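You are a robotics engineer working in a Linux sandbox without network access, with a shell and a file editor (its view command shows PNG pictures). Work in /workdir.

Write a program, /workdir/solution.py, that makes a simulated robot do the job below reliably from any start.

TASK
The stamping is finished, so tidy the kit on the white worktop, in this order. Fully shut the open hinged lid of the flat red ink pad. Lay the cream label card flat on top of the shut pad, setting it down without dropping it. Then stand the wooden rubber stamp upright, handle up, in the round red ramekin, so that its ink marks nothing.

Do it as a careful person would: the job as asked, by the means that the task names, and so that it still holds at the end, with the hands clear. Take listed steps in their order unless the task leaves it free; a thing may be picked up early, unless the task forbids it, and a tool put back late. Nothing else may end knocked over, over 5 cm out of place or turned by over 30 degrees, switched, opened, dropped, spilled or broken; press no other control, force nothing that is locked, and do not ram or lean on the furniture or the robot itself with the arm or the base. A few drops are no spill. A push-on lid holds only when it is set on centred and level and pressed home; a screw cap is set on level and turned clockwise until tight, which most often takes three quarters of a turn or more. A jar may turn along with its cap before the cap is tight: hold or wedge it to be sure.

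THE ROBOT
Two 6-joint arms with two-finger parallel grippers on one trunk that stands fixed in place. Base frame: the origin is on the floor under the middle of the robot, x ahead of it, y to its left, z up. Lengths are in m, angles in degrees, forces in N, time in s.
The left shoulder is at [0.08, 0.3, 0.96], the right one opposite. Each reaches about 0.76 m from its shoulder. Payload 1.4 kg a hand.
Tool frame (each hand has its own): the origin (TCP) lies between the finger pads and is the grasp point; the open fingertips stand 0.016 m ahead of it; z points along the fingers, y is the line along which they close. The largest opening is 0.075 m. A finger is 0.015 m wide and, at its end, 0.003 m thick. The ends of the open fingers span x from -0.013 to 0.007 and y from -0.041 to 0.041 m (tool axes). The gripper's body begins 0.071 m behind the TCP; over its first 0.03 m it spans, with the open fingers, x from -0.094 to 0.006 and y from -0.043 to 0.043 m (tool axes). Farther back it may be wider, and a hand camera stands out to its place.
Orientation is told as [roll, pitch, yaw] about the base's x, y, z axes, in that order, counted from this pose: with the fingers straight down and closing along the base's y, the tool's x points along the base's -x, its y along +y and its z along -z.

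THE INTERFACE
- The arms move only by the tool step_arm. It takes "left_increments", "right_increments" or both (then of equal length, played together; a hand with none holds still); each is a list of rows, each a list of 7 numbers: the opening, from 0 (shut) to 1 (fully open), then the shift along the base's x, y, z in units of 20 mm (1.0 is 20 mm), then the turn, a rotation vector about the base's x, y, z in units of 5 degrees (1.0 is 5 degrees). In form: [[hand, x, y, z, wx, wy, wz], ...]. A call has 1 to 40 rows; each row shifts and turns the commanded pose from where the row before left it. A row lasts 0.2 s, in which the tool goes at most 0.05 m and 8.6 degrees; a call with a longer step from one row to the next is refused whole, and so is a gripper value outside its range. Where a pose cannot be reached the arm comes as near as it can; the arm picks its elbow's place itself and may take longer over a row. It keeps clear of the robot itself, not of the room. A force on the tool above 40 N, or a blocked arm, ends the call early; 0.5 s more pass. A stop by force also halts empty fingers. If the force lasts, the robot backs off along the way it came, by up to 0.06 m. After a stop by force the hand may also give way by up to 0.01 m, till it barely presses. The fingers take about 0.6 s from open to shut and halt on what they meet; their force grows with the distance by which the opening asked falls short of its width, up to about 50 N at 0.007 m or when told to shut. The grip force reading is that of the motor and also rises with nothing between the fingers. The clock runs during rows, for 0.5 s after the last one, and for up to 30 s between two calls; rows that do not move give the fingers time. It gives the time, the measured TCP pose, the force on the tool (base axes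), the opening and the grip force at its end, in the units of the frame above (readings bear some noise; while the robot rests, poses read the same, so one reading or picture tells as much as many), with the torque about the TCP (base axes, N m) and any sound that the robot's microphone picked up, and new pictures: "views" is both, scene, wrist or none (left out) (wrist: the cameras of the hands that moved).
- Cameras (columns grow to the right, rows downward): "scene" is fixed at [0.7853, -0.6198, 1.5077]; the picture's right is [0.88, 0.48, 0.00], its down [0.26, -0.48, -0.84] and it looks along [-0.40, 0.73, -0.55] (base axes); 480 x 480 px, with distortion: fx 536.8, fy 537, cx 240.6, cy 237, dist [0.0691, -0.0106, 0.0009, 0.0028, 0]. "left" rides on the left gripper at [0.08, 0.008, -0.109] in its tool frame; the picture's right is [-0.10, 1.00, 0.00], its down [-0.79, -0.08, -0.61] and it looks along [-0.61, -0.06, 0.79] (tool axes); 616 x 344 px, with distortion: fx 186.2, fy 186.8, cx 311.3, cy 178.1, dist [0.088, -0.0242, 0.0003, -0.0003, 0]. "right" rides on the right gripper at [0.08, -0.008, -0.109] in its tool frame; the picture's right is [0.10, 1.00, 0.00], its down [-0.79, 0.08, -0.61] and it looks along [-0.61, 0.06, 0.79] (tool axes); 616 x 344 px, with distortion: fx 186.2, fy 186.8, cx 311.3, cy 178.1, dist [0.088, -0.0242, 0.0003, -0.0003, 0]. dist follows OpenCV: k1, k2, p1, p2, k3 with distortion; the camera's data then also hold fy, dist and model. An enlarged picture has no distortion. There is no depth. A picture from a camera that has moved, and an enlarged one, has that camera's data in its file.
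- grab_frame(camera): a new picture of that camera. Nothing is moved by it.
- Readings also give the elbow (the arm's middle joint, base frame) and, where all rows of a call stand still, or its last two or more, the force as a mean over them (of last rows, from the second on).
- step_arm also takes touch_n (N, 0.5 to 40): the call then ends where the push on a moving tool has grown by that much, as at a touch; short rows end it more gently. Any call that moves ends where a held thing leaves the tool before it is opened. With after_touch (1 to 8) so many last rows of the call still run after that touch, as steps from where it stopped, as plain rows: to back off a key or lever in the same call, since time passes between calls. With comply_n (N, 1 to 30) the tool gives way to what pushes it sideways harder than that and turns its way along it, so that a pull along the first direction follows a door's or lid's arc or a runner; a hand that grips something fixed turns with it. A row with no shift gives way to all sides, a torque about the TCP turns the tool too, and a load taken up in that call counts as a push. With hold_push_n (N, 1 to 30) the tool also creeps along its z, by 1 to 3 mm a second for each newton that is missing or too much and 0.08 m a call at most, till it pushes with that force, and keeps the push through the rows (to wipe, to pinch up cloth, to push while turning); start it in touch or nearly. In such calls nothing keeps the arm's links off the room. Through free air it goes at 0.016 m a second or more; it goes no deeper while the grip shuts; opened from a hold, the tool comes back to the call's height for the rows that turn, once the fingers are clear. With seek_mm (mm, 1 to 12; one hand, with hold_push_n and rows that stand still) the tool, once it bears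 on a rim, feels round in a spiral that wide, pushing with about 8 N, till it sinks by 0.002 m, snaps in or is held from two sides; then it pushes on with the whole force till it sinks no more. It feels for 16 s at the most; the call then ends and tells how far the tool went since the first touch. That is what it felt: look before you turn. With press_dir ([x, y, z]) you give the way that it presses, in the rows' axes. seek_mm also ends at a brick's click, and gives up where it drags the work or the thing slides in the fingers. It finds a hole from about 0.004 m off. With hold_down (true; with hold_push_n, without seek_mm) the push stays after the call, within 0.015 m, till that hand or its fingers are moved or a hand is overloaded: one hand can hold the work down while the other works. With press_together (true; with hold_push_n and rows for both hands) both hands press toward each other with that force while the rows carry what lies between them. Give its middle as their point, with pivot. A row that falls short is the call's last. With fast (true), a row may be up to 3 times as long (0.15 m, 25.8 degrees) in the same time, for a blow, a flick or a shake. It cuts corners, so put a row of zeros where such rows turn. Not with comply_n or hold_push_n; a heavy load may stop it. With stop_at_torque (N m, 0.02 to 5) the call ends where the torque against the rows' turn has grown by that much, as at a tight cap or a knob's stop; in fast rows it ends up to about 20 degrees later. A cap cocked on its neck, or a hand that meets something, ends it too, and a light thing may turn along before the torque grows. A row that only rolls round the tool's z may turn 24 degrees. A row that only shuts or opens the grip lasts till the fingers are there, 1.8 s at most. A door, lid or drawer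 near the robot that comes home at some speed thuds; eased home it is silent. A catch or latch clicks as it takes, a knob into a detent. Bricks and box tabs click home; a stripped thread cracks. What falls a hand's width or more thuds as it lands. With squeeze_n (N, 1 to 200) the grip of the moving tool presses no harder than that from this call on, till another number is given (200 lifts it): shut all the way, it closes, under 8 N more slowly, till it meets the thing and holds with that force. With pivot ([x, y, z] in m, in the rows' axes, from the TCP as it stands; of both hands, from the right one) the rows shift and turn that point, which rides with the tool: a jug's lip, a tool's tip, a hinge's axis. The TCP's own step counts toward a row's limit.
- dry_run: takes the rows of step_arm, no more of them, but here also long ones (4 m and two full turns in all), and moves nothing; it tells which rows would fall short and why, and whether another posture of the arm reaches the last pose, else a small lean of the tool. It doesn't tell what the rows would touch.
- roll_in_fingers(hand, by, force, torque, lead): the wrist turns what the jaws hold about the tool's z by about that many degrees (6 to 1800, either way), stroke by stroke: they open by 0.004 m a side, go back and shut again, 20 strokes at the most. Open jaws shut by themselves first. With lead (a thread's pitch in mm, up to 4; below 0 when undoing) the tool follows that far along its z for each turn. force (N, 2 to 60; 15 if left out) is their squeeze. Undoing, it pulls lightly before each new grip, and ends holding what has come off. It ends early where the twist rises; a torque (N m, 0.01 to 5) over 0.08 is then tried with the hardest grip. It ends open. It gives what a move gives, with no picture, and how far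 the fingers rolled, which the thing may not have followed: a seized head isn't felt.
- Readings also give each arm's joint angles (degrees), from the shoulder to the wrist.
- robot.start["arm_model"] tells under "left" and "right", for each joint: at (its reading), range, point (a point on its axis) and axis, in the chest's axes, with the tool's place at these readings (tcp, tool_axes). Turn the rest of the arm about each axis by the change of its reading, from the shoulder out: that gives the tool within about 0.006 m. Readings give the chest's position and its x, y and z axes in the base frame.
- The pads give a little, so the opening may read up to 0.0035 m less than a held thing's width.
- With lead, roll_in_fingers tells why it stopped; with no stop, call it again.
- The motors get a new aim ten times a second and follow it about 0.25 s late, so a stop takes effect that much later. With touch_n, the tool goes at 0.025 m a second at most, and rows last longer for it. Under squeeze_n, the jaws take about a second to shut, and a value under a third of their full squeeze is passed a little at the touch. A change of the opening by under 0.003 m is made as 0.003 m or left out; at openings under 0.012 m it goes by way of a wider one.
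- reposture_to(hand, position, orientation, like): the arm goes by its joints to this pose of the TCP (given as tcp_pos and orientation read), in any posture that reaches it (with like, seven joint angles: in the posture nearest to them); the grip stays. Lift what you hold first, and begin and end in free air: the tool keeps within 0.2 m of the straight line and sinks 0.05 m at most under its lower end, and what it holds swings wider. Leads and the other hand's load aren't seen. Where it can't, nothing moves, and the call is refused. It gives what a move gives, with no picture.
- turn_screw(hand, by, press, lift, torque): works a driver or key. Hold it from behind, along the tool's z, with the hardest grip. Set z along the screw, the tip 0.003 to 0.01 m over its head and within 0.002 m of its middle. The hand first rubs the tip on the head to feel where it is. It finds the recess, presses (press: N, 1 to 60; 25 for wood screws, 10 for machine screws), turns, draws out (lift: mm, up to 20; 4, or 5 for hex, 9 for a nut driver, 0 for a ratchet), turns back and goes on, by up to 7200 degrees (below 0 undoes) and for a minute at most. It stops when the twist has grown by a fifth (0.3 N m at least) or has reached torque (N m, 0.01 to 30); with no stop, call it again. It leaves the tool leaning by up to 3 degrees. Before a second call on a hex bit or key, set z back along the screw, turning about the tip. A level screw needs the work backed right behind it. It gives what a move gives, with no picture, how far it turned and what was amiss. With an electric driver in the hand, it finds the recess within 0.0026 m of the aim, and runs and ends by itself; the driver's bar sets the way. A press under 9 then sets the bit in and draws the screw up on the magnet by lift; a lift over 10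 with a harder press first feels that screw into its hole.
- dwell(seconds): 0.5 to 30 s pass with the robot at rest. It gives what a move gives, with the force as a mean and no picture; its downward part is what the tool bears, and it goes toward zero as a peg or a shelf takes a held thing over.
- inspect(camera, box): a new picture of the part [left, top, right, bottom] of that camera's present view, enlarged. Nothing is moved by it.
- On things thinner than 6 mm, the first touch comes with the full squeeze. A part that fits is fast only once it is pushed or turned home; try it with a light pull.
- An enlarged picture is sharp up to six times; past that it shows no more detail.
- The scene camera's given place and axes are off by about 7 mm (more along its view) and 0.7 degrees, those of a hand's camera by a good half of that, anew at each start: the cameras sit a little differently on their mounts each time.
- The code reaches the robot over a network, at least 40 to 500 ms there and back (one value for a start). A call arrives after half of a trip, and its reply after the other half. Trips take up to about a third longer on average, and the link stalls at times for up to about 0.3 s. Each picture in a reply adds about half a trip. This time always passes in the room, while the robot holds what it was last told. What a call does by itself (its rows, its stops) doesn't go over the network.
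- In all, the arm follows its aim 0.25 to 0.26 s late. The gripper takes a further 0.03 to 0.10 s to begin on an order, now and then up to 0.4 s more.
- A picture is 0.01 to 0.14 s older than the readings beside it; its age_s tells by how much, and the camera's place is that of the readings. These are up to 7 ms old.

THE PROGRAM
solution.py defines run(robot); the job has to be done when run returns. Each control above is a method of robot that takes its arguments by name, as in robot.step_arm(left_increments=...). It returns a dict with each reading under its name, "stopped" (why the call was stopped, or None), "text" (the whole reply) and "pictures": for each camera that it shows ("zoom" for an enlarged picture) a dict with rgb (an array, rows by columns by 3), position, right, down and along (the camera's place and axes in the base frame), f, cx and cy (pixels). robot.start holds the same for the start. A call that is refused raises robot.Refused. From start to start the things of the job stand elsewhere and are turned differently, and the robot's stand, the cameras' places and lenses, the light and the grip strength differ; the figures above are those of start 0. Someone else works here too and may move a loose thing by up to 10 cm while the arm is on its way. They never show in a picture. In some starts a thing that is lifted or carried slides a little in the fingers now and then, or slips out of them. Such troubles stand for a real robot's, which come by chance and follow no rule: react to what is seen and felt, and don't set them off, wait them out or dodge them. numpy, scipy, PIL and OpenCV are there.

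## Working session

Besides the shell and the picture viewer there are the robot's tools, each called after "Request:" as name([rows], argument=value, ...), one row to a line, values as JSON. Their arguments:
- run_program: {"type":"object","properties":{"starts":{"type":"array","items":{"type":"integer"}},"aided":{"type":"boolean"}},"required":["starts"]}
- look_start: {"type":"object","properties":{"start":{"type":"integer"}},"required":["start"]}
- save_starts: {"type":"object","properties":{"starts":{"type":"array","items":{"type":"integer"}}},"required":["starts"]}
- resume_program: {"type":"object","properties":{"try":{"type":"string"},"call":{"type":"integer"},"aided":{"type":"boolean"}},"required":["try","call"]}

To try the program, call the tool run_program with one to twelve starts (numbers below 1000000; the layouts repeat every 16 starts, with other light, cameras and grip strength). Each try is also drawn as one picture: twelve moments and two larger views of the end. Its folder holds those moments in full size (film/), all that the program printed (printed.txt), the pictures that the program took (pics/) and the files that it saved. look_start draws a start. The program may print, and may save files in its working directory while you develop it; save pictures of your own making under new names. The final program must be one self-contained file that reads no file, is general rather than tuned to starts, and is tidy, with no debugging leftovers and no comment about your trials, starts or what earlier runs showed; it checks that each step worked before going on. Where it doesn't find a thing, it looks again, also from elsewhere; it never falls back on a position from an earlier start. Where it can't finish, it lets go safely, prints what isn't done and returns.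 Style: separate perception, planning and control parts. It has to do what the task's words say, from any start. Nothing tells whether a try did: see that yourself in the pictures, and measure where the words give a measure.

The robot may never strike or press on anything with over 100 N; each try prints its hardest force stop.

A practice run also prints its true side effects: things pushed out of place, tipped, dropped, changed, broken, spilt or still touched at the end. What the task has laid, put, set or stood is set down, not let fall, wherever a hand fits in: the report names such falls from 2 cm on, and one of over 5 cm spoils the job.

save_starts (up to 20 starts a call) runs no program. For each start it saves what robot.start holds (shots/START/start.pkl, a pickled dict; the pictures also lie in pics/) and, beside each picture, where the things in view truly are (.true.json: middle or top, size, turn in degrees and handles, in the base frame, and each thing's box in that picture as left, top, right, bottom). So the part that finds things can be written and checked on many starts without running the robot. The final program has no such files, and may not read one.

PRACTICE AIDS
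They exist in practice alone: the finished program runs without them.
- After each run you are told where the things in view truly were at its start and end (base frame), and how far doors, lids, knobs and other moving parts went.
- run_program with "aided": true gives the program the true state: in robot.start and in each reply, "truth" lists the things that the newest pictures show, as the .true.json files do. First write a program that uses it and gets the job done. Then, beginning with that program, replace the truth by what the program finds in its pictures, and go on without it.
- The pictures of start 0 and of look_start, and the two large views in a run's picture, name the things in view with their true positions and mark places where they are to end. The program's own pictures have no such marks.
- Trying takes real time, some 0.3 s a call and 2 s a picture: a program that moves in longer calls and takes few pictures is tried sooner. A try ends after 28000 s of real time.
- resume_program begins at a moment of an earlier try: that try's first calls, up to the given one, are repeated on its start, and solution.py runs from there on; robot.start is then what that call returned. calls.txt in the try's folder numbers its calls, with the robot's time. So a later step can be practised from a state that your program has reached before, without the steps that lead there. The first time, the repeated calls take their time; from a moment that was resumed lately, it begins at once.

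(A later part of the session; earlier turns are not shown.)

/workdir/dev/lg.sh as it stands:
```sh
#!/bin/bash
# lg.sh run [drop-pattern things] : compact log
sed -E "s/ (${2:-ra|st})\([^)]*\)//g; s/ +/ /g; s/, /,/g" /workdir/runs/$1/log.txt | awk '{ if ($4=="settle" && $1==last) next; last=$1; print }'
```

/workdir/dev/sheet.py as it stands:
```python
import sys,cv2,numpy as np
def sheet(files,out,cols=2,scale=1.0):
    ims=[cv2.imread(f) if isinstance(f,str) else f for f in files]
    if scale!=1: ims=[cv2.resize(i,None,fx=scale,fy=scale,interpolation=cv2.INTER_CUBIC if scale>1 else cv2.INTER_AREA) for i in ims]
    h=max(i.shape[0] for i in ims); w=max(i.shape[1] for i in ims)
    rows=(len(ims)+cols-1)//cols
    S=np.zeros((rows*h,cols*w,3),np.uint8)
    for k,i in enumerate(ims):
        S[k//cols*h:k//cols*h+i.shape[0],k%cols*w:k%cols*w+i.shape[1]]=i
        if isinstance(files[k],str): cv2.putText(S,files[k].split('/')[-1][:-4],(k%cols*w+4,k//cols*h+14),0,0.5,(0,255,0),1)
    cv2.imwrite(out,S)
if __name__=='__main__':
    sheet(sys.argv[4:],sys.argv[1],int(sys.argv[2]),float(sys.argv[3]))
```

Request:
run_program(starts=[214,231,220,221,222,223], aided=true)

```text
start 214: the program ran to its end; ended at 641 s after 486 calls; force stops 0; side effects: none; picture: runs/020_start214/film.png
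truly, at the start (base frame, m): ink pad lid middle [0.653, 0.092, 0.955], turned to 92.2 degrees (shut 0.0, open 180.0); label card middle [0.544, -0.044, 0.911], turned 97.0 degrees; ink pad middle [0.613, 0.106, 0.917], turned -109.0 degrees; rubber stamp middle [0.495, 0.283, 0.949], turned -109.0 degrees; ramekin middle [0.632, 0.28, 0.933], turned -79.0 degrees; dish cloth middle [0.536, -0.281, 0.911], its own corners [[0.381, -0.122, 0.911], [0.378, -0.425, 0.911], [0.682, -0.433, 0.911], [0.684, -0.131, 0.911]], 100% lying open; sponge middle [0.54, -0.495, 0.926]; top drawer middle [0.624, 0.017, 0.786], slid to 0.0 (shut 0.0, open 0.475)
truly, at the end (base frame, m): ink pad lid middle [0.613, 0.108, 0.925], turned to 0.0 degrees (shut 0.0, open 180.0); label card middle [0.578, 0.033, 0.911], turned -19.0 degrees; ink pad middle [0.614, 0.108, 0.917], turned -109.0 degrees; rubber stamp middle [0.495, 0.283, 0.949], turned -109.0 degrees; ramekin middle [0.632, 0.28, 0.933], turned -79.0 degrees; dish cloth middle [0.536, -0.281, 0.911], its own corners [[0.381, -0.122, 0.911], [0.378, -0.425, 0.911], [0.682, -0.433, 0.911], [0.684, -0.131, 0.911]], 100% lying open
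truly, parts that move: ink pad lid turns from 0 (shut) to 180 (open) degrees: 92.2 at the start, -0 to 92.2 on the way, 0 at the end; top drawer slides from 0 (shut) to 475 (open) mm: 0 at the start, 0 to 0 on the way, 0 at the end; kettle switch turns from 0 (shut) to 14 (open) degrees: 0 at the start, 0 to 0 on the way, 0 at the end; kettle lid turns from 0 (shut) to 82 (open) degrees: -0 at the start, -0 to -0 on the way, -0 at the end; second drawer slides from 0 (shut) to 475 (open) mm: 0 at the start, 0 to 0 on the way, 0 at the end; third drawer slides from 0 (shut) to 475 (open) mm: 0 at the start, 0 to 0 on the way, 0 at the end
The card is not in the fingers.
Not done: lay the card on the pad; stand the stamp in the ramekin; see that it all holds (the card does not come to lie on the pad).
tip20 press32 drag47 drag67 drag86 pinch100 put111 DROP2@0.7 drag122 drag155 drag170 drag188 drag201 drag217 drag234 drag255 drag274 drag294 drag317 drag335 drag350 drag366 drag382 drag398 drag419 drag435 drag451 drag468 calls 486 sim 641s real 1155s

start 231: the program ran to its end; ended at 274 s after 184 calls; force stops 0; side effects: rubber stamp tipped; rubber stamp was dropped, not set down; picture: runs/020_start231/film.png
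truly, at the start (base frame, m): ink pad lid middle [0.587, 0.028, 0.955], turned to 92.2 degrees (shut 0.0, open 180.0); label card middle [0.43, 0.076, 0.911], turned -2.0 degrees; ink pad middle [0.544, 0.027, 0.917], turned -88.0 degrees; rubber stamp middle [0.476, 0.328, 0.949], turned 157.0 degrees; ramekin middle [0.614, 0.323, 0.933], turned 31.0 degrees; dish cloth middle [0.536, -0.231, 0.911], its own corners [[0.381, -0.072, 0.911], [0.378, -0.375, 0.911], [0.682, -0.383, 0.911], [0.684, -0.081, 0.911]], 100% lying open; sponge middle [0.54, -0.445, 0.926]; top drawer middle [0.624, 0.067, 0.786], slid to 0.0 (shut 0.0, open 0.475)
truly, at the end (base frame, m): ink pad lid middle [0.541, 0.029, 0.925], turned to -0.0 degrees (shut 0.0, open 180.0); label card middle [0.554, 0.024, 0.928], turned -69.0 degrees; ink pad middle [0.541, 0.029, 0.917], turned -89.0 degrees; rubber stamp middle [0.646, 0.272, 0.944], turned -100.0 degrees; ramekin middle [0.614, 0.323, 0.933], turned 31.0 degrees; dish cloth middle [0.536, -0.231, 0.911], its own corners [[0.381, -0.072, 0.911], [0.378, -0.375, 0.911], [0.682, -0.383, 0.911], [0.684, -0.081, 0.911]], 100% lying open; sponge middle [0.54, -0.445, 0.926]
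truly, parts that move: ink pad lid turns from 0 (shut) to 180 (open) degrees: 92.2 at the start, -0 to 92.2 on the way, -0 at the end; top drawer slides from 0 (shut) to 475 (open) mm: 0 at the start, 0 to 0 on the way, 0 at the end; kettle switch turns from 0 (shut) to 14 (open) degrees: 0 at the start, 0 to 0 on the way, 0 at the end; second drawer slides from 0 (shut) to 475 (open) mm: 0 at the start, 0 to 0 on the way, 0 at the end
The stamp is not in the fingers.
Looking anew: lost sight of the stamp
Not done: see that it all holds (lost sight of the stamp and the ramekin).
tip20 press33 drag44 pinch56 put65 DROP2@0.9 grasp77 put87 DROP2@0.9 review145 calls 184 sim 274s real 519s

start 220: the program ran to its end; ended at 325 s after 212 calls; force stops 0; side effects: ink pad was pushed out of place; picture: runs/020_start220/film.png
truly, at the start (base frame, m): ink pad lid middle [0.616, -0.081, 0.955], turned to 92.2 degrees (shut 0.0, open 180.0); label card middle [0.451, -0.013, 0.911], turned 110.0 degrees; ink pad middle [0.602, -0.041, 0.917], turned -160.0 degrees; rubber stamp middle [0.47, 0.35, 0.949], turned -9.0 degrees; ramekin middle [0.63, 0.209, 0.933], turned -162.0 degrees; dish cloth middle [0.536, -0.281, 0.911], its own corners [[0.381, -0.122, 0.911], [0.378, -0.425, 0.911], [0.682, -0.433, 0.911], [0.684, -0.131, 0.911]], 100% lying open; sponge middle [0.54, -0.495, 0.926]; top drawer middle [0.624, 0.017, 0.786], slid to 0.0 (shut 0.0, open 0.475)
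truly, at the end (base frame, m): ink pad lid middle [0.669, 0.029, 0.925], turned to 0.0 degrees (shut 0.0, open 180.0); label card middle [0.652, 0.021, 0.928], turned -174.0 degrees; ink pad middle [0.669, 0.028, 0.917], turned -179.0 degrees; rubber stamp middle [0.63, 0.21, 0.957], turned -26.0 degrees; ramekin middle [0.63, 0.209, 0.933], turned -162.0 degrees; dish cloth middle [0.536, -0.281, 0.911], its own corners [[0.381, -0.122, 0.911], [0.378, -0.425, 0.911], [0.682, -0.433, 0.911], [0.684, -0.131, 0.911]], 100% lying open
truly, parts that move: ink pad lid turns from 0 (shut) to 180 (open) degrees: 92.2 at the start, -0 to 92.4 on the way, 0 at the end; top drawer slides from 0 (shut) to 475 (open) mm: 0 at the start, 0 to 0 on the way, 0 at the end; kettle switch turns from 0 (shut) to 14 (open) degrees: 0 at the start, 0 to 0 on the way, 0 at the end; second drawer slides from 0 (shut) to 475 (open) mm: 0 at the start, 0 to 0 on the way, 0 at the end; third drawer slides from 0 (shut) to 475 (open) mm: 0 at the start, 0 to 0 on the way, 0 at the end
The card is not in the fingers.
The stamp is not in the fingers.
Done: the pad is shut, the card lies on it and the stamp stands in the ramekin.
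tip20 tip35 press46 drag62 drag74 pinch86 put98 DROP2@0.9 nudge106 nudge124 grasp137 put153 DROP1@0.4 grasp173 put182 review205 calls 212 sim 325s real 563s

start 221: the program ran to its end; ended at 258 s after 156 calls; force stops 0; side effects: rubber stamp was dropped, not set down; picture: runs/020_start221/film.png
truly, at the start (base frame, m): ink pad lid middle [0.425, 0.248, 0.955], turned to 92.2 degrees (shut 0.0, open 180.0); label card middle [0.525, 0.096, 0.911], turned 122.0 degrees; ink pad middle [0.422, 0.205, 0.917], turned -4.0 degrees; rubber stamp middle [0.445, 0.391, 0.949], turned 54.0 degrees; ramekin middle [0.57, 0.323, 0.933], turned -109.0 degrees; sponge middle [0.49, -0.445, 0.926]; dish cloth middle [0.486, -0.231, 0.911], its own corners [[0.331, -0.072, 0.911], [0.328, -0.375, 0.911], [0.632, -0.383, 0.911], [0.634, -0.081, 0.911]], 100% lying open; kraft soap box middle [0.71, 0.33, 0.926], turned -90.0 degrees; top drawer middle [0.574, 0.067, 0.786], slid to 0.0 (shut 0.0, open 0.475); kraft soap box middle [0.71, 0.18, 0.926], turned -90.0 degrees
truly, at the end (base frame, m): ink pad lid middle [0.425, 0.218, 0.925], turned to 0.0 degrees (shut 0.0, open 180.0); label card middle [0.434, 0.233, 0.928], turned 174.0 degrees; ink pad middle [0.425, 0.219, 0.917], turned -4.0 degrees; rubber stamp middle [0.572, 0.321, 0.957], turned 62.0 degrees; ramekin middle [0.57, 0.323, 0.933], turned -109.0 degrees; dish cloth middle [0.486, -0.231, 0.911], its own corners [[0.331, -0.072, 0.911], [0.328, -0.375, 0.911], [0.632, -0.383, 0.911], [0.634, -0.081, 0.911]], 100% lying open; sponge middle [0.49, -0.445, 0.926]
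truly, parts that move: ink pad lid turns from 0 (shut) to 180 (open) degrees: 92.2 at the start, -0 to 92.2 on the way, 0 at the end; top drawer slides from 0 (shut) to 475 (open) mm: 0 at the start, 0 to 0 on the way, 0 at the end; second drawer slides from 0 (shut) to 475 (open) mm: 0 at the start, 0 to 0 on the way, 0 at the end; kettle switch turns from 0 (shut) to 14 (open) degrees: 0 at the start, 0 to 0 on the way, 0 at the end; third drawer slides from 0 (shut) to 475 (open) mm: 0 at the start, 0 to 0 on the way, 0 at the end
The card is not in the fingers.
The stamp is not in the fingers.
Done: the pad is shut, the card lies on it and the stamp stands in the ramekin.
tip11 press23 drag34 drag48 pinch62 put71 DROP1@0.6 drag82 drag90 pinch102 put111 grasp125 put139 DROP2@0.8 review149 calls 156 sim 258s real 455s

start 222: the program ran to its end; ended at 283 s after 163 calls; force stops 0; side effects: none; picture: runs/020_start222/film.png
truly, at the start (base frame, m): ink pad lid middle [0.608, 0.028, 0.955], turned to 92.2 degrees (shut 0.0, open 180.0); label card middle [0.541, -0.049, 0.911], turned -142.0 degrees; ink pad middle [0.611, 0.07, 0.917], turned 176.0 degrees; rubber stamp middle [0.481, 0.311, 0.949], turned 128.0 degrees; ramekin middle [0.593, 0.222, 0.933], turned -136.0 degrees; dish cloth middle [0.536, -0.281, 0.911], its own corners [[0.381, -0.122, 0.911], [0.378, -0.425, 0.911], [0.682, -0.433, 0.911], [0.684, -0.131, 0.911]], 100% lying open; sponge middle [0.54, -0.495, 0.926]; top drawer middle [0.624, 0.017, 0.786], slid to 0.0 (shut 0.0, open 0.475)
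truly, at the end (base frame, m): ink pad lid middle [0.61, 0.063, 0.925], turned to 0.0 degrees (shut 0.0, open 180.0); label card middle [0.612, 0.044, 0.928], turned 149.0 degrees; ink pad middle [0.61, 0.063, 0.917], turned 176.0 degrees; rubber stamp middle [0.594, 0.221, 0.957], turned 119.0 degrees; ramekin middle [0.593, 0.222, 0.933], turned -136.0 degrees; dish cloth middle [0.536, -0.281, 0.911], its own corners [[0.381, -0.122, 0.911], [0.378, -0.425, 0.911], [0.682, -0.433, 0.911], [0.684, -0.131, 0.911]], 100% lying open
truly, parts that move: ink pad lid turns from 0 (shut) to 180 (open) degrees: 92.2 at the start, -0 to 92.2 on the way, 0 at the end; top drawer slides from 0 (shut) to 475 (open) mm: 0 at the start, 0 to 0 on the way, 0 at the end; kettle switch turns from 0 (shut) to 14 (open) degrees: 0 at the start, 0 to 0 on the way, 0 at the end; second drawer slides from 0 (shut) to 475 (open) mm: 0 at the start, 0 to 0 on the way, 0 at the end; kettle lid turns from 0 (shut) to 82 (open) degrees: -0 at the start, -0 to -0 on the way, -0 at the end
The stamp is not in the fingers.
Done: the pad is shut, the card lies on it and the stamp stands in the ramekin.
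tip23 press35 drag51 drag65 pinch81 put93 DROP2@0.7 grasp105 put116 DROP1@0.9 grasp121 put134 review156 calls 163 sim 283s real 472s

start 223: the program ran to its end; ended at 408 s after 303 calls; force stops 1, the hardest at 40 N; side effects: label card on the floor; picture: runs/020_start223/film.png
truly, at the start (base frame, m): ink pad lid middle [0.539, 0.154, 0.955], turned to 92.2 degrees (shut 0.0, open 180.0); label card middle [0.461, -0.052, 0.911], turned -100.0 degrees; ink pad middle [0.573, 0.127, 0.917], turned 51.0 degrees; rubber stamp middle [0.488, 0.342, 0.949], turned -147.0 degrees; ramekin middle [0.644, 0.288, 0.933], turned -29.0 degrees; dish cloth middle [0.536, -0.281, 0.911], its own corners [[0.381, -0.122, 0.911], [0.378, -0.425, 0.911], [0.682, -0.433, 0.911], [0.684, -0.131, 0.911]], 100% lying open; sponge middle [0.54, -0.495, 0.926]; top drawer middle [0.624, 0.017, 0.786], slid to 0.0 (shut 0.0, open 0.475)
truly, at the end (base frame, m): ink pad lid middle [0.554, 0.146, 0.925], turned to -0.0 degrees (shut 0.0, open 180.0); label card middle [0.429, 0.018, 0.001], turned -1.0 degrees; ink pad middle [0.553, 0.146, 0.917], turned 53.0 degrees; rubber stamp middle [0.488, 0.342, 0.949], turned -147.0 degrees; ramekin middle [0.644, 0.288, 0.933], turned -29.0 degrees; dish cloth middle [0.536, -0.281, 0.911], its own corners [[0.381, -0.122, 0.911], [0.378, -0.425, 0.911], [0.682, -0.433, 0.911], [0.684, -0.131, 0.911]], 100% lying open
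truly, parts that move: ink pad lid turns from 0 (shut) to 180 (open) degrees: 92.2 at the start, -0 to 92.2 on the way, -0 at the end; top drawer slides from 0 (shut) to 475 (open) mm: 0 at the start, 0 to 0 on the way, 0 at the end; second drawer slides from 0 (shut) to 475 (open) mm: 0 at the start, 0 to 0 on the way, 0 at the end; kettle switch turns from 0 (shut) to 14 (open) degrees: 0 at the start, 0 to 0 on the way, 0 at the end; third drawer slides from 0 (shut) to 475 (open) mm: 0 at the start, 0 to 0 on the way, 0 at the end
The card is not in the fingers.
A move was stopped: the arm did not follow
The card is not in the fingers.
Looking anew: lost sight of the card
Looking anew: lost sight of the card
Not done: lay the card on the pad; stand the stamp in the ramekin; see that it all holds (lost sight of the card).
tip24 press36 drag50 drag65 pinch78 put97 DROP2@0.4 drag104 drag121 pinch136 get139 pinch140 drag206 drag264 calls 303 sim 408s real 747s
```

```bash
cd /workdir/dev; ./lg.sh 020_start214 'ra|st|pa' | sed -n '/== drag_card 47/,/== pinch/p' | grep -v ' v[0-9]' | cut -c1-110 | head -40; ./lg.sh 020_start214 'ra|st' | sed -n '/== put_card 111/,/== drag_card 188/p' | cut -c1-140 | head -75
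```

```text
== drag_card 47
 51 76s l grip tip[319,309,257] err[-4.0,0.1,-2.5] w75.0 T ca(544,-44,1,y97,t0) lid0.0
 51 76s l travel tip[319,309,257] err[-4.0,0.1,-2.5] w75.0 T ca(544,-44,1,y97,t0) lid0.0
 52 77s r grip tip[307,-196,260] err[-2.5,-0.7,1.5] w0.0 T ca(544,-44,1,y97,t0) lid-0.0
 53 81s r travel tip[560,-42,53] err[-1.5,1.4,-1.7] w0.0 T ca(544,-44,1,y97,t0) lid-0.0
 55 82s r glide tip[559,-43,6] err[0.0,0.7,-3.8] w0.0 T ca(547,-42,1,y96,t0) lid0.0
 59 86s r settle tip[559,-44,8] err[0.5,0.1,-1.4] w0.0 T ca(547,-42,1,y96,t0) lid-0.0
 60 88s r press tip[557,-44,2] err[-2.1,-0.2,-2.8] w0.0 T ca(547,-42,1,y96,t0) lid-0.0
 65 95s r slide tip[419,-43,7] err[3.8,-6.2,-0.2] w0.0 T ca(427,-46,1,y95,t0) lid0.0
 66 98s r glide tip[420,-44,57] err[1.4,-1.1,0.7] w0.0 T ca(426,-47,1,y95,t0) lid-0.0
== drag_card 67
 71 103s r grip tip[307,-194,263] err[-2.5,-0.3,3.7] w75.0 T ca(426,-47,1,y95,t0) lid0.0
 71 103s r travel tip[307,-194,263] err[-2.5,-0.3,3.7] w75.0 T ca(426,-47,1,y95,t0) lid0.0
 72 104s l grip tip[317,309,260] err[-3.8,0.4,-0.6] w0.0 T ca(426,-47,1,y95,t0) lid0.0
 73 108s l travel tip[440,-55,58] err[2.5,-1.4,3.6] w0.0 T ca(426,-47,1,y95,t0) lid-0.0
 75 110s l glide tip[441,-56,13] err[1.1,-2.6,1.8] w0.0 T ca(426,-47,1,y95,t0) lid0.0
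 79 114s l settle tip[441,-54,12] err[1.0,-0.7,0.8] w0.0 T ca(426,-47,1,y95,t0) lid-0.0
 80 115s l press tip[438,-51,6] err[-1.4,2.6,0.5] w0.0 T ca(426,-47,1,y95,t0) lid0.0
 84 120s l slide tip[396,-50,6] err[9.4,3.2,0.3] w0.0 T ca(389,-46,1,y96,t0) lid0.0
 85 122s l glide tip[398,-50,57] err[1.6,0.1,0.6] w0.0 T ca(388,-45,1,y96,t0) lid0.0
== drag_card 86
 89 124s l travel tip[403,-52,56] err[-1.0,-0.4,0.8] w0.0 T ca(388,-45,1,y96,t0) lid0.0
 91 126s l glide tip[402,-50,7] err[-1.5,1.4,-3.8] w0.0 T ca(388,-45,1,y96,t0) lid0.0
 92 127s l settle tip[405,-52,10] err[0.9,-0.2,-0.3] w0.0 T ca(388,-45,1,y96,t0) lid0.0
 93 128s l press tip[402,-49,5] err[-1.8,2.5,0.3] w0.0 T ca(388,-46,1,y96,t0) lid0.0
 98 132s l slide tip[396,-49,6] err[6.0,-0.0,0.4] w0.0 T ca(385,-44,1,y96,t0) lid0.0
 99 134s l glide tip[397,-49,58] err[0.6,-0.6,1.7] w0.0 T ca(384,-44,1,y96,t0) lid0.0
== pinch_card 100
== put_card 111
 112 153s l glide tip[406,-47,46] err[-0.3,0.2,-0.7] w0.4 T pa(613,107,0,y-109,t0) ca(417,-46,40,y95,t19) lid0.0
 113 158s l glide tip[608,99,57] err[-0.9,0.6,-0.7] w0.0 T pa(613,107,0,y-109,t0) ca(568,47,14,y35,t15) lid0.0
 114 159s l grip tip[609,99,57] err[-0.3,0.3,0.0] w45.2 T pa(613,107,0,y-109,t0) ca(570,48,14,y32,t16) lid0.0
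 115 161s l glide tip[564,120,135] err[-0.6,-0.0,3.3] w45.2 T pa(613,107,0,y-109,t0) ca(573,48,15,y27,t16) lid0.0
 v116 le saw p---- want c moved E pa(614,97,0,y-110,t0) ca(618,95,0,y69,t0) lid-0.0 e377
 v117 sc saw prs-- want c moved E pa(614,98,0,y-110,t0) ca(618,95,0,y69,t0) lid-0.0 e377
 v118 ri saw prs-- want c moved E pa(614,98,0,y-110,t0) ca(618,95,0,y69,t0) lid-0.0 e377
 120 167s l grip tip[346,267,199] err[-2.9,-0.6,3.4] w75.0 T pa(613,107,0,y-109,t0) ca(580,45,14,y14,t17) lid0.0
 120 167s l travel tip[346,267,199] err[-2.9,-0.6,3.4] w75.0 T pa(613,107,0,y-109,t0) ca(580,45,14,y14,t17) lid0.0
 v121 le saw prsc- want c moved E pa(614,98,0,y-110,t0) ca(590,33,0,y3,t0) lid-0.0 e377
 v122 le saw prsc- want c moved E pa(614,98,0,y-110,t0) ca(589,32,0,y2,t0) lid-0.0 e377
== drag_card 122
 v123 sc saw prs-- want moved E pa(614,98,0,y-110,t0) ca(590,32,0,y2,t0) lid-0.0 e377
 v124 ri saw prs-- want moved E pa(614,98,0,y-110,t0) ca(589,32,0,y2,t0) lid-0.0 e377
 125 171s l travel tip[319,309,262] err[-2.1,-0.0,3.2] w75.0 T pa(613,107,0,y-109,t0) ca(582,42,14,y9,t17) lid0.0
 126 172s r grip tip[308,-194,263] err[-2.5,-0.3,3.8] w0.0 T pa(613,107,0,y-109,t0) ca(582,41,13,y8,t17) lid0.0
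 127 176s r travel tip[603,35,49] err[-1.7,1.2,-6.5] w0.0 T pa(613,107,0,y-109,t0) ca(582,38,13,y4,t16) lid0.0
 v128 ri saw --s-- want c moved E pa(614,98,0,y-110,t0) ca(590,32,0,y2,t0) lid-0.0 e377
 v129 sc saw p---- want c moved E pa(614,98,0,y-110,t0) ca(589,32,0,y2,t0) lid-0.0 e377
 v130 le saw prs-- want c moved E pa(615,98,0,y-110,t0) ca(590,32,0,y2,t0) lid-0.0 e377
 132 182s r grip tip[309,-194,259] err[-0.8,-0.0,-0.6] w74.7 T pa(613,107,0,y-109,t0) ca(580,32,11,y1,t15) lid0.0
 132 182s r travel tip[309,-194,259] err[-0.8,-0.0,-0.6] w74.7 T pa(613,107,0,y-109,t0) ca(580,32,11,y1,t15) lid0.0
 133 184s l travel tip[348,267,193] err[-0.2,-1.9,-2.8] w75.0 T pa(613,107,0,y-109,t0) ca(579,31,11,y0,t15) lid0.0
 v134 le saw prs-- want c moved E pa(615,98,0,y-110,t0) ca(590,32,0,y2,t0) lid-0.0 e377
 v135 le saw prs-- want c moved E pa(615,98,0,y-110,t0) ca(590,32,0,y2,t0) lid-0.0 e377
 v136 sc saw p---- want c moved E pa(615,98,0,y-110,t0) ca(590,32,0,y2,t0) lid-0.0 e377
 v137 ri saw prs-- want c moved E pa(615,98,0,y-110,t0) ca(590,32,0,y2,t0) lid-0.0 e377
 138 190s l travel tip[470,135,179] err[0.1,-0.4,-0.0] w75.0 T pa(613,107,0,y-109,t0) ca(578,26,10,y-4,t14) lid0.0
 v139 le saw p---e want c moved E pa(615,98,0,y-110,t0) ca(590,32,0,y2,t0) lid-0.0 e377
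 v140 le saw p---- want c moved E pa(615,97,0,y-110,t0) ca(590,31,0,y2,t0) lid-0.0 e377
 v141 sc saw p---- want c moved E pa(615,98,0,y-110,t0) ca(590,31,0,y2,t0) lid-0.0 e377
 v142 ri saw prsc- want c moved E pa(615,98,0,y-110,t0) ca(593,28,0,y-1,t0) lid-0.0 e377
 143 195s l travel tip[321,309,258] err[0.4,0.7,0.2] w75.0 T pa(613,107,0,y-109,t0) ca(578,22,1,y-8,t0) lid0.0
 144 197s r grip tip[309,-192,260] err[-1.2,0.3,-0.1] w0.0 T pa(613,107,0,y-109,t0) ca(578,22,1,y-8,t0) lid0.0
 145 201s r travel tip[603,33,54] err[-1.1,0.7,-1.8] w0.0 T pa(613,107,0,y-109,t0) ca(578,22,1,y-8,t0) lid0.0
 146 202s r glide tip[612,24,8] err[4.0,-5.5,-3.3] w0.0 T pa(613,107,0,y-109,t0) ca(578,22,1,y-8,t0) lid0.0
 149 205s r settle tip[607,29,10] err[-0.3,-0.1,-0.7] w0.0 T pa(613,107,0,y-109,t0) ca(578,22,1,y-8,t0) lid0.0
 150 207s r press tip[609,31,5] err[1.1,1.8,-1.2] w0.0 T pa(613,107,0,y-109,t0) ca(578,22,1,y-8,t0) lid0.0
 v151 ri saw --sc- want c moved c E pa(615,98,0,y-110,t0) ca(579,15,-0,y-9,t0) lid-0.0 e377
 v152 sc saw p---- want c moved c E pa(615,98,0,y-110,t0) ca(579,15,-0,y-9,t0) lid-0.0 e377
 v153 le saw prsc- want c moved c E pa(615,98,0,y-110,t0) ca(579,15,0,y-9,t0) lid-0.0 e378
 154 210s r glide tip[609,29,62] err[-1.4,-0.7,5.0] w0.0 T pa(613,107,0,y-109,t0) ca(578,22,1,y-8,t0) lid0.0
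 v155 ri saw --sc- want c moved E pa(615,98,0,y-110,t0) ca(580,15,0,y-9,t0) lid-0.0 e377
== drag_card 155
 v156 sc saw prsc- want moved E pa(615,97,0,y-110,t0) ca(580,15,0,y-8,t0) lid-0.0 e377
 v157 le saw prsc- want moved E pa(615,97,0,y-110,t0) ca(580,14,0,y-8,t0) lid-0.0 e377
 158 212s r travel tip[590,15,47] err[-4.3,-1.0,-8.3] w0.0 T pa(613,107,0,y-109,t0) ca(578,22,1,y-8,t0) lid0.0
 v159 ri saw --sc- want c moved E pa(615,98,0,y-110,t0) ca(580,15,0,y-9,t0) lid-0.0 e378
 160 214s r glide tip[594,18,11] err[-0.3,0.7,-0.5] w0.0 T pa(613,107,0,y-109,t0) ca(578,22,1,y-8,t0) lid0.0
 161 215s r press tip[591,16,4] err[-3.5,-1.2,-1.4] w0.0 T pa(613,107,0,y-109,t0) ca(578,22,1,y-8,t0) lid0.0
 v162 ri saw -rsc- want c moved E pa(615,98,0,y-110,t0) ca(580,15,0,y-9,t0) lid-0.0 e378
 164 221s r slide tip[469,-44,5] err[0.6,-0.5,-2.8] w0.0 T pa(613,107,0,y-109,t0) ca(578,22,1,y-8,t0) lid0.0
 165 223s r glide tip[471,-43,66] err[2.0,0.6,10.3] w0.0 T pa(613,107,0,y-109,t0) ca(578,22,1,y-8,t0) lid0.0
 v166 ri saw p-sc- want c moved c E pa(615,98,0,y-110,t0) ca(581,17,0,y-7,t0) lid-0.0 e378
 v167 sc saw ----- want c moved c E pa(615,98,0,y-110,t0) ca(581,17,0,y-7,t0) lid-0.0 e378
 v168 le saw p--c- want c moved c E pa(615,98,0,y-110,t0) ca(579,15,0,y-8,t0) lid-0.0 e377
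 v170 ri saw p-sc- want c moved E pa(615,98,0,y-110,t0) ca(579,15,0,y-8,t0) lid-0.0 e378
== drag_card 170
 v171 sc saw prs-- want moved E pa(615,97,0,y-110,t0) ca(579,15,0,y-8,t0) lid-0.0 e378
 v172 le saw prsc- want moved E pa(615,97,0,y-110,t0) ca(579,15,0,y-8,t0) lid-0.0 e378
 173 229s r travel tip[595,17,56] err[1.0,0.2,0.1] w0.0 T pa(613,107,0,y-109,t0) ca(578,22,1,y-8,t0) lid0.0
 v174 ri saw --sc- want c moved E pa(615,97,0,y-110,t0) ca(579,14,0,y-9,t0) lid-0.0 e377
 175 231s r glide tip[597,19,8] err[3.5,2.3,-2.8] w0.0 T pa(613,107,0,y-109,t0) ca(578,22,1,y-8,t0) lid0.0
 177 233s r settle tip[592,16,11] err[-1.7,-0.1,-0.1] w0.0 T pa(613,107,0,y-109,t0) ca(578,22,1,y-8,t0) lid0.0
 178 235s r press tip[591,16,5] err[-2.8,-0.6,-1.5] w0.0 T pa(613,107,0,y-109,t0) ca(578,22,1,y-8,t0) lid0.0
 v179 ri saw -rsc- want c moved E pa(615,97,0,y-110,t0) ca(579,15,0,y-9,t0) lid-0.0 e377
 182 241s r slide tip[469,-47,4] err[3.2,-1.7,-3.2] w0.0 T pa(613,107,0,y-109,t0) ca(579,24,1,y-9,t0) lid0.0
 183 243s r glide tip[470,-47,57] err[0.9,0.1,2.9] w0.0 T pa(613,107,0,y-109,t0) ca(579,24,1,y-9,t0) lid0.0
 v184 ri saw p-sc- want c moved c E pa(615,97,0,y-110,t0) ca(581,18,0,y-9,t0) lid-0.0 e377
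 v185 sc saw ----- want c moved c E pa(615,97,0,y-110,t0) ca(581,18,0,y-9,t0) lid-0.0 e377
 v186 le saw p--c- want c moved c E pa(615,97,0,y-110,t0) ca(579,16,0,y-10,t0) lid-0.0 e377
 v188 ri saw p-sc- want c moved E pa(615,97,0,y-110,t0) ca(579,16,0,y-10,t0) lid-0.0 e377
== drag_card 188
```

```bash
cd /workdir/dev; export OMP_NUM_THREADS=1 OPENBLAS_NUM_THREADS=1; cat drags.py; python3 drags.py 020 2>&1 | cut -c1-150 | head -50
```

```text
from rp import *
import glob,re,os
rows=[]
for d in sorted(sum([glob.glob(f'/workdir/runs/{p}*') for p in sys.argv[1:]],[])):
    run=os.path.basename(d); L=[e for e in read(run) if e[0] not in('before','start')]
    txt=open(d+'/log.txt').read()
    for blk in txt.split('== ')[1:]:
        if not blk.startswith('drag'): continue
        P=[(int(m[1]),m[2],m[3],np.array(eval(m[4])),np.array([float(m[5]),float(m[6])])) for m in re.finditer(r'(\d+) +\d+s ([lr]) (press|slide) tip(\[.*?\]).* ca\((-?\d+),(-?\d+)',blk)]
        if len(P)<2: continue
        a,b=P[0],P[-1]; side='left' if a[1]=='l' else 'right'; R=read_pose(L[a[0]-1][2],side)[:3,:3]
        az=bearing(R[:,2]); lean=np.degrees(np.arccos(-R[2,2])); roll=yaw_of(frame(tool_axes(az,lean).T@R)); f=b[3][:2]-a[3][:2]; c=b[4]-a[4]; n=np.linalg.norm(f)
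        rows.append((round(abs(roll)/30),lean,f"{run[2:].replace('_start','/'):7s} {a[1]} x{a[3][0]} az{az:.0f} lean{lean:.0f} roll{roll:.0f} dir{wrapped(bearing(f)-az-180):.0f} finger {n:.0f} slip {n-c@f/n:.0f} z{a[3][2]}>{b[3][2]}" if n>40 else None))
for r in sorted(rows,key=lambda r:r[:2]):
    if r[2]: print(r[2])
0/221   l x545 az-27 lean33 roll1 dir30 finger 139 slip 13 z4>5
0/214   l x438 az-42 lean36 roll2 dir41 finger 42 slip 5 z6>6
0/221   l x419 az-33 lean38 roll1 dir31 finger 63 slip 7 z4>5
0/221   l x475 az-29 lean38 roll1 dir28 finger 121 slip 10 z4>5
0/222   l x485 az-38 lean38 roll1 dir39 finger 75 slip 5 z6>7
0/231   l x447 az-33 lean38 roll-2 dir33 finger 44 slip 5 z5>7
0/223   l x468 az-44 lean42 roll-2 dir46 finger 73 slip 7 z4>7
0/220   l x462 az-43 lean42 roll3 dir44 finger 64 slip 8 z3>7
0/223   l x530 az-37 lean42 roll-2 dir37 finger 135 slip 11 z3>6
0/214   l x587 az-32 lean43 roll1 dir57 finger 135 slip 136 z4>5
0/214   l x588 az-32 lean43 roll1 dir64 finger 135 slip 135 z3>6
0/214   l x589 az-32 lean43 roll1 dir63 finger 136 slip 136 z3>7
0/214   l x587 az-31 lean43 roll2 dir62 finger 131 slip 131 z3>5
0/214   l x588 az-32 lean43 roll2 dir57 finger 137 slip 137 z4>6
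0/214   r x557 az30 lean43 roll-4 dir-31 finger 138 slip 18 z2>7
0/214   l x587 az-32 lean43 roll1 dir56 finger 133 slip 133 z4>5
0/214   l x588 az-32 lean44 roll1 dir56 finger 135 slip 135 z3>6
0/214   l x589 az-32 lean44 roll1 dir57 finger 136 slip 136 z3>6
0/214   l x591 az-31 lean44 roll2 dir63 finger 136 slip 136 z3>6
0/214   l x593 az-32 lean44 roll2 dir63 finger 135 slip 135 z2>7
0/214   l x592 az-32 lean44 roll1 dir56 finger 134 slip 134 z3>6
0/214   l x593 az-31 lean44 roll2 dir62 finger 137 slip 137 z2>6
0/214   r x587 az33 lean49 roll-3 dir-0 finger 136 slip 135 z2>4
0/214   r x591 az32 lean50 roll-3 dir-6 finger 136 slip 136 z4>5
0/214   r x591 az32 lean50 roll-3 dir-5 finger 137 slip 139 z5>4
0/214   r x591 az32 lean50 roll-3 dir2 finger 136 slip 136 z2>4
0/214   r x589 az32 lean51 roll-3 dir1 finger 138 slip 138 z1>3
0/214   r x591 az33 lean51 roll-3 dir0 finger 139 slip 139 z1>3
0/214   r x590 az32 lean51 roll-3 dir1 finger 136 slip 136 z2>3
```

```bash
cd /workdir/dev; python3 sheet.py /tmp/s.png 2 1 ../runs/020_start214/v{162,179,166,168}.jpg
```

```text
(no output)
```

View /tmp/s.png

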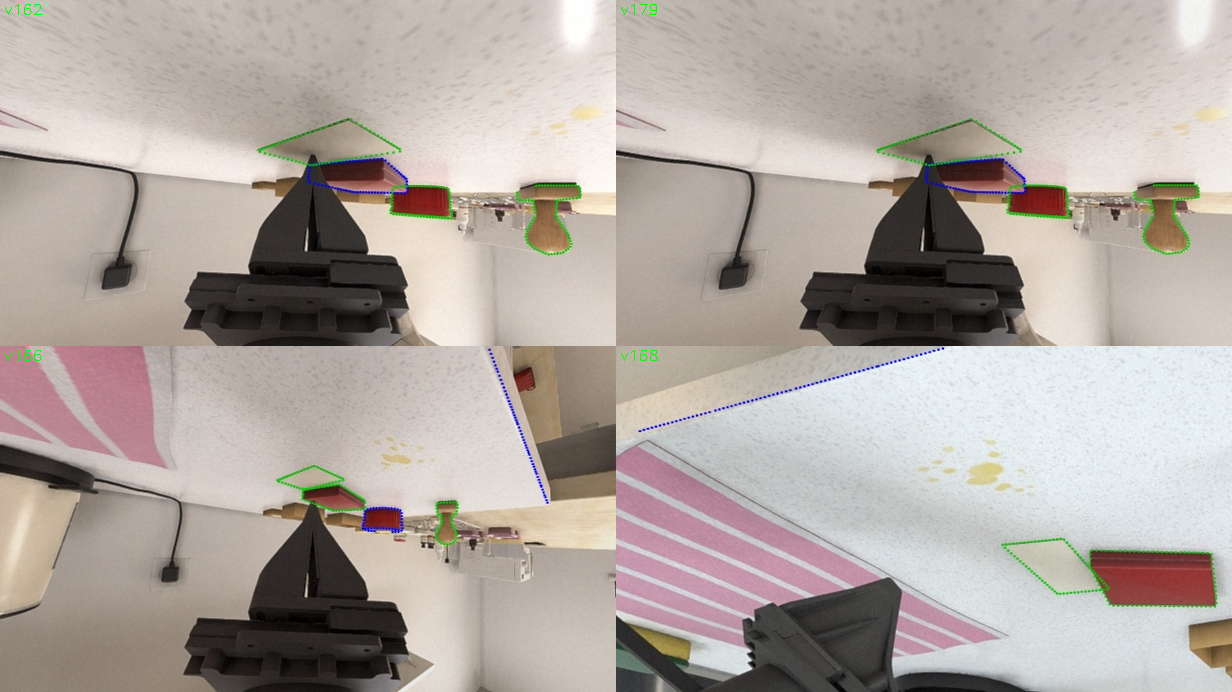

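```bash
cd /workdir/dev; export OMP_NUM_THREADS=1 OPENBLAS_NUM_THREADS=1; python3 drags.py 018 019 2>&1 | cut -c1-150 | tail -22; head -16 ../runs/017_start*/printed.txt | grep -E 'roll0 |==>' | cut -c1-100; grep -E ' slide ' ../runs/020_start214/log.txt | sed -E "s/ (ra|st)\([^)]*\)//g; s/ +/ /g" | awk '{print $1,$3,$(NF-2),$(NF-1)}' | tail -19
```

```text
8/205   l x422 az-33 lean38 roll1 dir32 finger 67 slip 8 z4>6
8/206   l x507 az-38 lean38 roll1 dir38 finger 97 slip 10 z4>7
9/215   l x457 az-25 lean38 roll-2 dir24 finger 53 slip 5 z4>6
8/203   r x566 az30 lean39 roll-0 dir-30 finger 138 slip 12 z5>8
9/219   r x564 az30 lean39 roll0 dir-30 finger 137 slip 14 z4>7
9/217   l x456 az-45 lean39 roll-4 dir46 finger 58 slip 7 z5>6
9/210   l x471 az-40 lean39 roll-5 dir57 finger 115 slip 13 z5>6
9/209   l x517 az-27 lean40 roll4 dir26 finger 110 slip 10 z4>7
8/202   l x447 az-32 lean40 roll1 dir31 finger 49 slip 6 z4>7
9/218   l x450 az-32 lean40 roll1 dir32 finger 49 slip 6 z5>8
8/200   l x536 az-23 lean40 roll-6 dir22 finger 138 slip 14 z3>5
8/107   l x440 az-42 lean40 roll-0 dir40 finger 40 slip 3 z4>7
8/200   l x413 az-28 lean40 roll-6 dir26 finger 66 slip 7 z5>7
9/216   l x470 az-30 lean41 roll-6 dir30 finger 123 slip 11 z4>5
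9/212   l x463 az-44 lean41 roll-3 dir43 finger 62 slip 9 z3>7
9/213   l x441 az-35 lean41 roll2 dir33 finger 43 slip 6 z6>8
8/203   l x440 az-42 lean41 roll-0 dir41 finger 40 slip 4 z4>7
8/9     r x550 az37 lean41 roll4 dir-38 finger 138 slip 16 z3>5
9/213   l x564 az-29 lean41 roll2 dir28 finger 138 slip 15 z5>7
8/201   r x551 az36 lean42 roll3 dir-37 finger 140 slip 17 z4>5
9/211   r x556 az35 lean43 roll3 dir-35 finger 137 slip 14 z5>5
8/207   l x467 az-44 lean43 roll-1 dir42 finger 74 slip 7 z4>7
==> ../runs/017_start101/printed.txt <==
l lean40 roll0 F3.5 dir-1 finger -49 card -41 z6
r lean45 roll0 F3.5 dir-1 finger -50 card -43 z5
l lean30 roll0 F3.5 dir1 finger 49 card 41 z4
l lean40 roll0 F6 dir-1 finger -50 card -45 z4
r lean40 roll0 F2 dir1 finger 50 card 29 z5
==> ../runs/017_start102/printed.txt <==
r lean40 roll0 F3.5 dir-1 finger -50 card -41 z4
r lean45 roll0 F3.5 dir1 finger 50 card 47 z2
r lean40 roll0 F6 dir1 finger 51 card 48 z0
r lean40 roll0 F2 dir-1 finger -50 card -25 z3
164 r pa(613,107,0,y-109,t0) ca(578,22,1,y-8,t0)
182 r pa(613,107,0,y-109,t0) ca(579,24,1,y-9,t0)
199 r pa(613,107,0,y-109,t0) ca(578,25,1,y-11,t0)
211 r pa(613,107,0,y-109,t0) ca(577,27,1,y-13,t0)
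232 r pa(613,107,0,y-108,t0) ca(578,30,1,y-15,t0)
253 l pa(613,107,0,y-108,t0) ca(578,30,1,y-15,t0)
272 l pa(613,107,0,y-108,t0) ca(578,30,1,y-16,t0)
292 l pa(613,107,0,y-108,t0) ca(578,31,1,y-16,t0)
315 r pa(613,107,0,y-108,t0) ca(578,31,1,y-17,t0)
333 l pa(613,107,0,y-108,t0) ca(578,31,1,y-17,t0)
348 l pa(613,107,0,y-108,t0) ca(578,32,1,y-17,t0)
364 l pa(613,107,0,y-108,t0) ca(578,32,1,y-18,t0)
380 l pa(613,107,0,y-108,t0) ca(578,32,1,y-18,t0)
396 r pa(614,108,0,y-108,t0) ca(578,32,1,y-18,t0)
417 l pa(614,108,0,y-108,t0) ca(578,33,1,y-18,t0)
433 l pa(614,108,0,y-108,t0) ca(578,33,1,y-18,t0)
449 l pa(614,108,0,y-109,t0) ca(578,33,1,y-19,t0)
466 l pa(614,108,0,y-109,t0) ca(578,33,1,y-19,t0)
482 l pa(614,108,0,y-109,t0) ca(578,33,1,y-19,t0)
```

```bash
cd /workdir/dev; ./lg.sh 020_start220 'ra|st|ca' | sed -n '/== tip_lid 20/,/== drag_card 62/p' | cut -c1-140 | head -60
```

```text
== tip_lid 20
 v021 sc saw pr-c- want moved E pa(603,-39,0,y-160,t0) lid92.0 e379
 v022 le saw prsc- want moved E pa(602,-40,0,y-160,t0) lid92.1 e378
 23 40s r grip tip[439,29,172] err[-0.3,1.6,0.0] w0.0 T pa(602,-41,0,y-160,t0) lid92.2
 24 45s r travel tip[604,-112,136] err[2.0,-1.1,3.2] w0.0 T pa(602,-41,0,y-160,t0) lid92.2
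 v025 sc saw p--c- want p moved E pa(602,-40,0,y-160,t0) lid92.1 e378
 26 48s r glide tip[623,-99,92] err[-0.7,1.5,2.1] w0.0 T pa(602,-41,0,y-160,t0) lid92.2
 v027 ri saw p---- want p moved E pa(602,-40,0,y-160,t0) lid92.0 e378
 28 50s r glide tip[623,-99,68] err[-1.2,1.7,0.0] w0.0 T pa(602,-41,0,y-160,t0) lid92.2
 v029 ri saw p---- want p moved E pa(602,-40,0,y-160,t0) lid91.9 e378
 30 53s r brush tip[598,-30,44] err[-0.3,-0.1,-4.7] w0.0 T pa(666,29,0,y-179,t0) lid92.4
 31 54s r glide tip[598,-29,76] err[-0.1,0.4,-7.0] w0.0 T pa(666,29,0,y-179,t0) lid92.4
 v032 ri saw p---- want p moved p E pa(667,31,-0,y-179,t0) lid91.7 e378
 v033 sc saw p--c- want p moved p E pa(667,29,-0,y-179,t0) lid92.1 e378
 v035 ri saw p---- want p moved E pa(667,29,-0,y-179,t0) lid92.0 e378
== tip_lid 35
 v036 sc saw --sc- want moved E pa(667,29,-0,y-179,t0) lid91.9 e378
 v037 le saw prsc- want moved E pa(666,28,0,y-179,t0) lid92.0 e378
 38 63s r travel tip[639,-52,119] err[-1.5,-1.7,-5.8] w0.0 T pa(666,29,0,y-179,t0) lid92.4
 v039 ri saw p---- want p moved E pa(666,28,0,y-179,t0) lid92.1 e378
 40 66s r glide tip[666,-36,92] err[-1.1,0.6,2.2] w0.0 T pa(666,29,0,y-179,t0) lid92.4
 v041 ri saw p---- want p moved E pa(667,29,-0,y-179,t0) lid92.3 e378
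 42 68s r glide tip[671,-36,72] err[3.4,-0.2,3.4] w0.0 T pa(666,29,0,y-179,t0) lid92.4
 v043 ri saw p---- want p moved E pa(667,29,0,y-179,t0) lid92.4 e378
 44 72s r brush tip[669,43,55] err[2.4,2.8,6.0] w0.0 T pa(666,29,0,y-179,t0) lid3.6
 45 73s r glide tip[663,41,66] err[-3.9,1.3,-16.7] w0.0 T pa(666,29,0,y-179,t0) lid3.6
 v046 ri saw p---- want p moved E pa(667,28,0,y-179,t0) lid3.5 e378
== press_lid 46
 v047 sc saw prsc- want moved E pa(667,29,0,y-179,t0) lid3.4 e378
 v048 le saw prsc- want moved E pa(667,29,-0,y-179,t0) lid3.6 e378
 50 80s r grip tip[308,-195,257] err[-1.5,-1.6,-2.4] w74.9 T pa(666,29,0,y-179,t0) lid3.6
 50 80s r travel tip[308,-195,257] err[-1.5,-1.6,-2.4] w74.9 T pa(666,29,0,y-179,t0) lid3.6
 51 82s l grip tip[318,308,258] err[-3.1,0.5,1.3] w0.0 T pa(666,29,0,y-179,t0) lid3.6
 52 86s l travel tip[671,51,81] err[0.9,-0.7,4.0] w0.0 T pa(666,29,0,y-179,t0) lid3.6
 v053 le saw pr--- want p moved E pa(667,30,-0,y-179,t0) lid3.6 e378
 54 88s l glide tip[671,51,35] err[1.5,-0.7,3.5] w0.0 T pa(666,29,0,y-179,t0) lid3.6
 57 92s l settle tip[670,51,33] err[0.7,-0.3,1.8] w0.0 T pa(666,29,0,y-179,t0) lid3.6
 v058 le saw pr--- want p moved E pa(667,30,-0,y-179,t0) lid3.5 e378
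 59 94s l press tip[669,51,22] err[-0.6,-0.5,-3.7] w0.0 T pa(667,28,0,y-179,t0) lid2.0
 !! 60 click None
 60 95s l press tip[668,52,18] err[-1.9,1.0,-7.3] w0.0 T pa(666,28,0,y-179,t0) lid-0.0
 61 98s l glide tip[668,53,65] err[0.2,0.5,-2.9] w0.0 T pa(666,28,0,y-179,t0) lid0.0
 v062 le saw pr--- want p moved E pa(667,30,-0,y-179,t0) lid-0.2 e378
== drag_card 62
```

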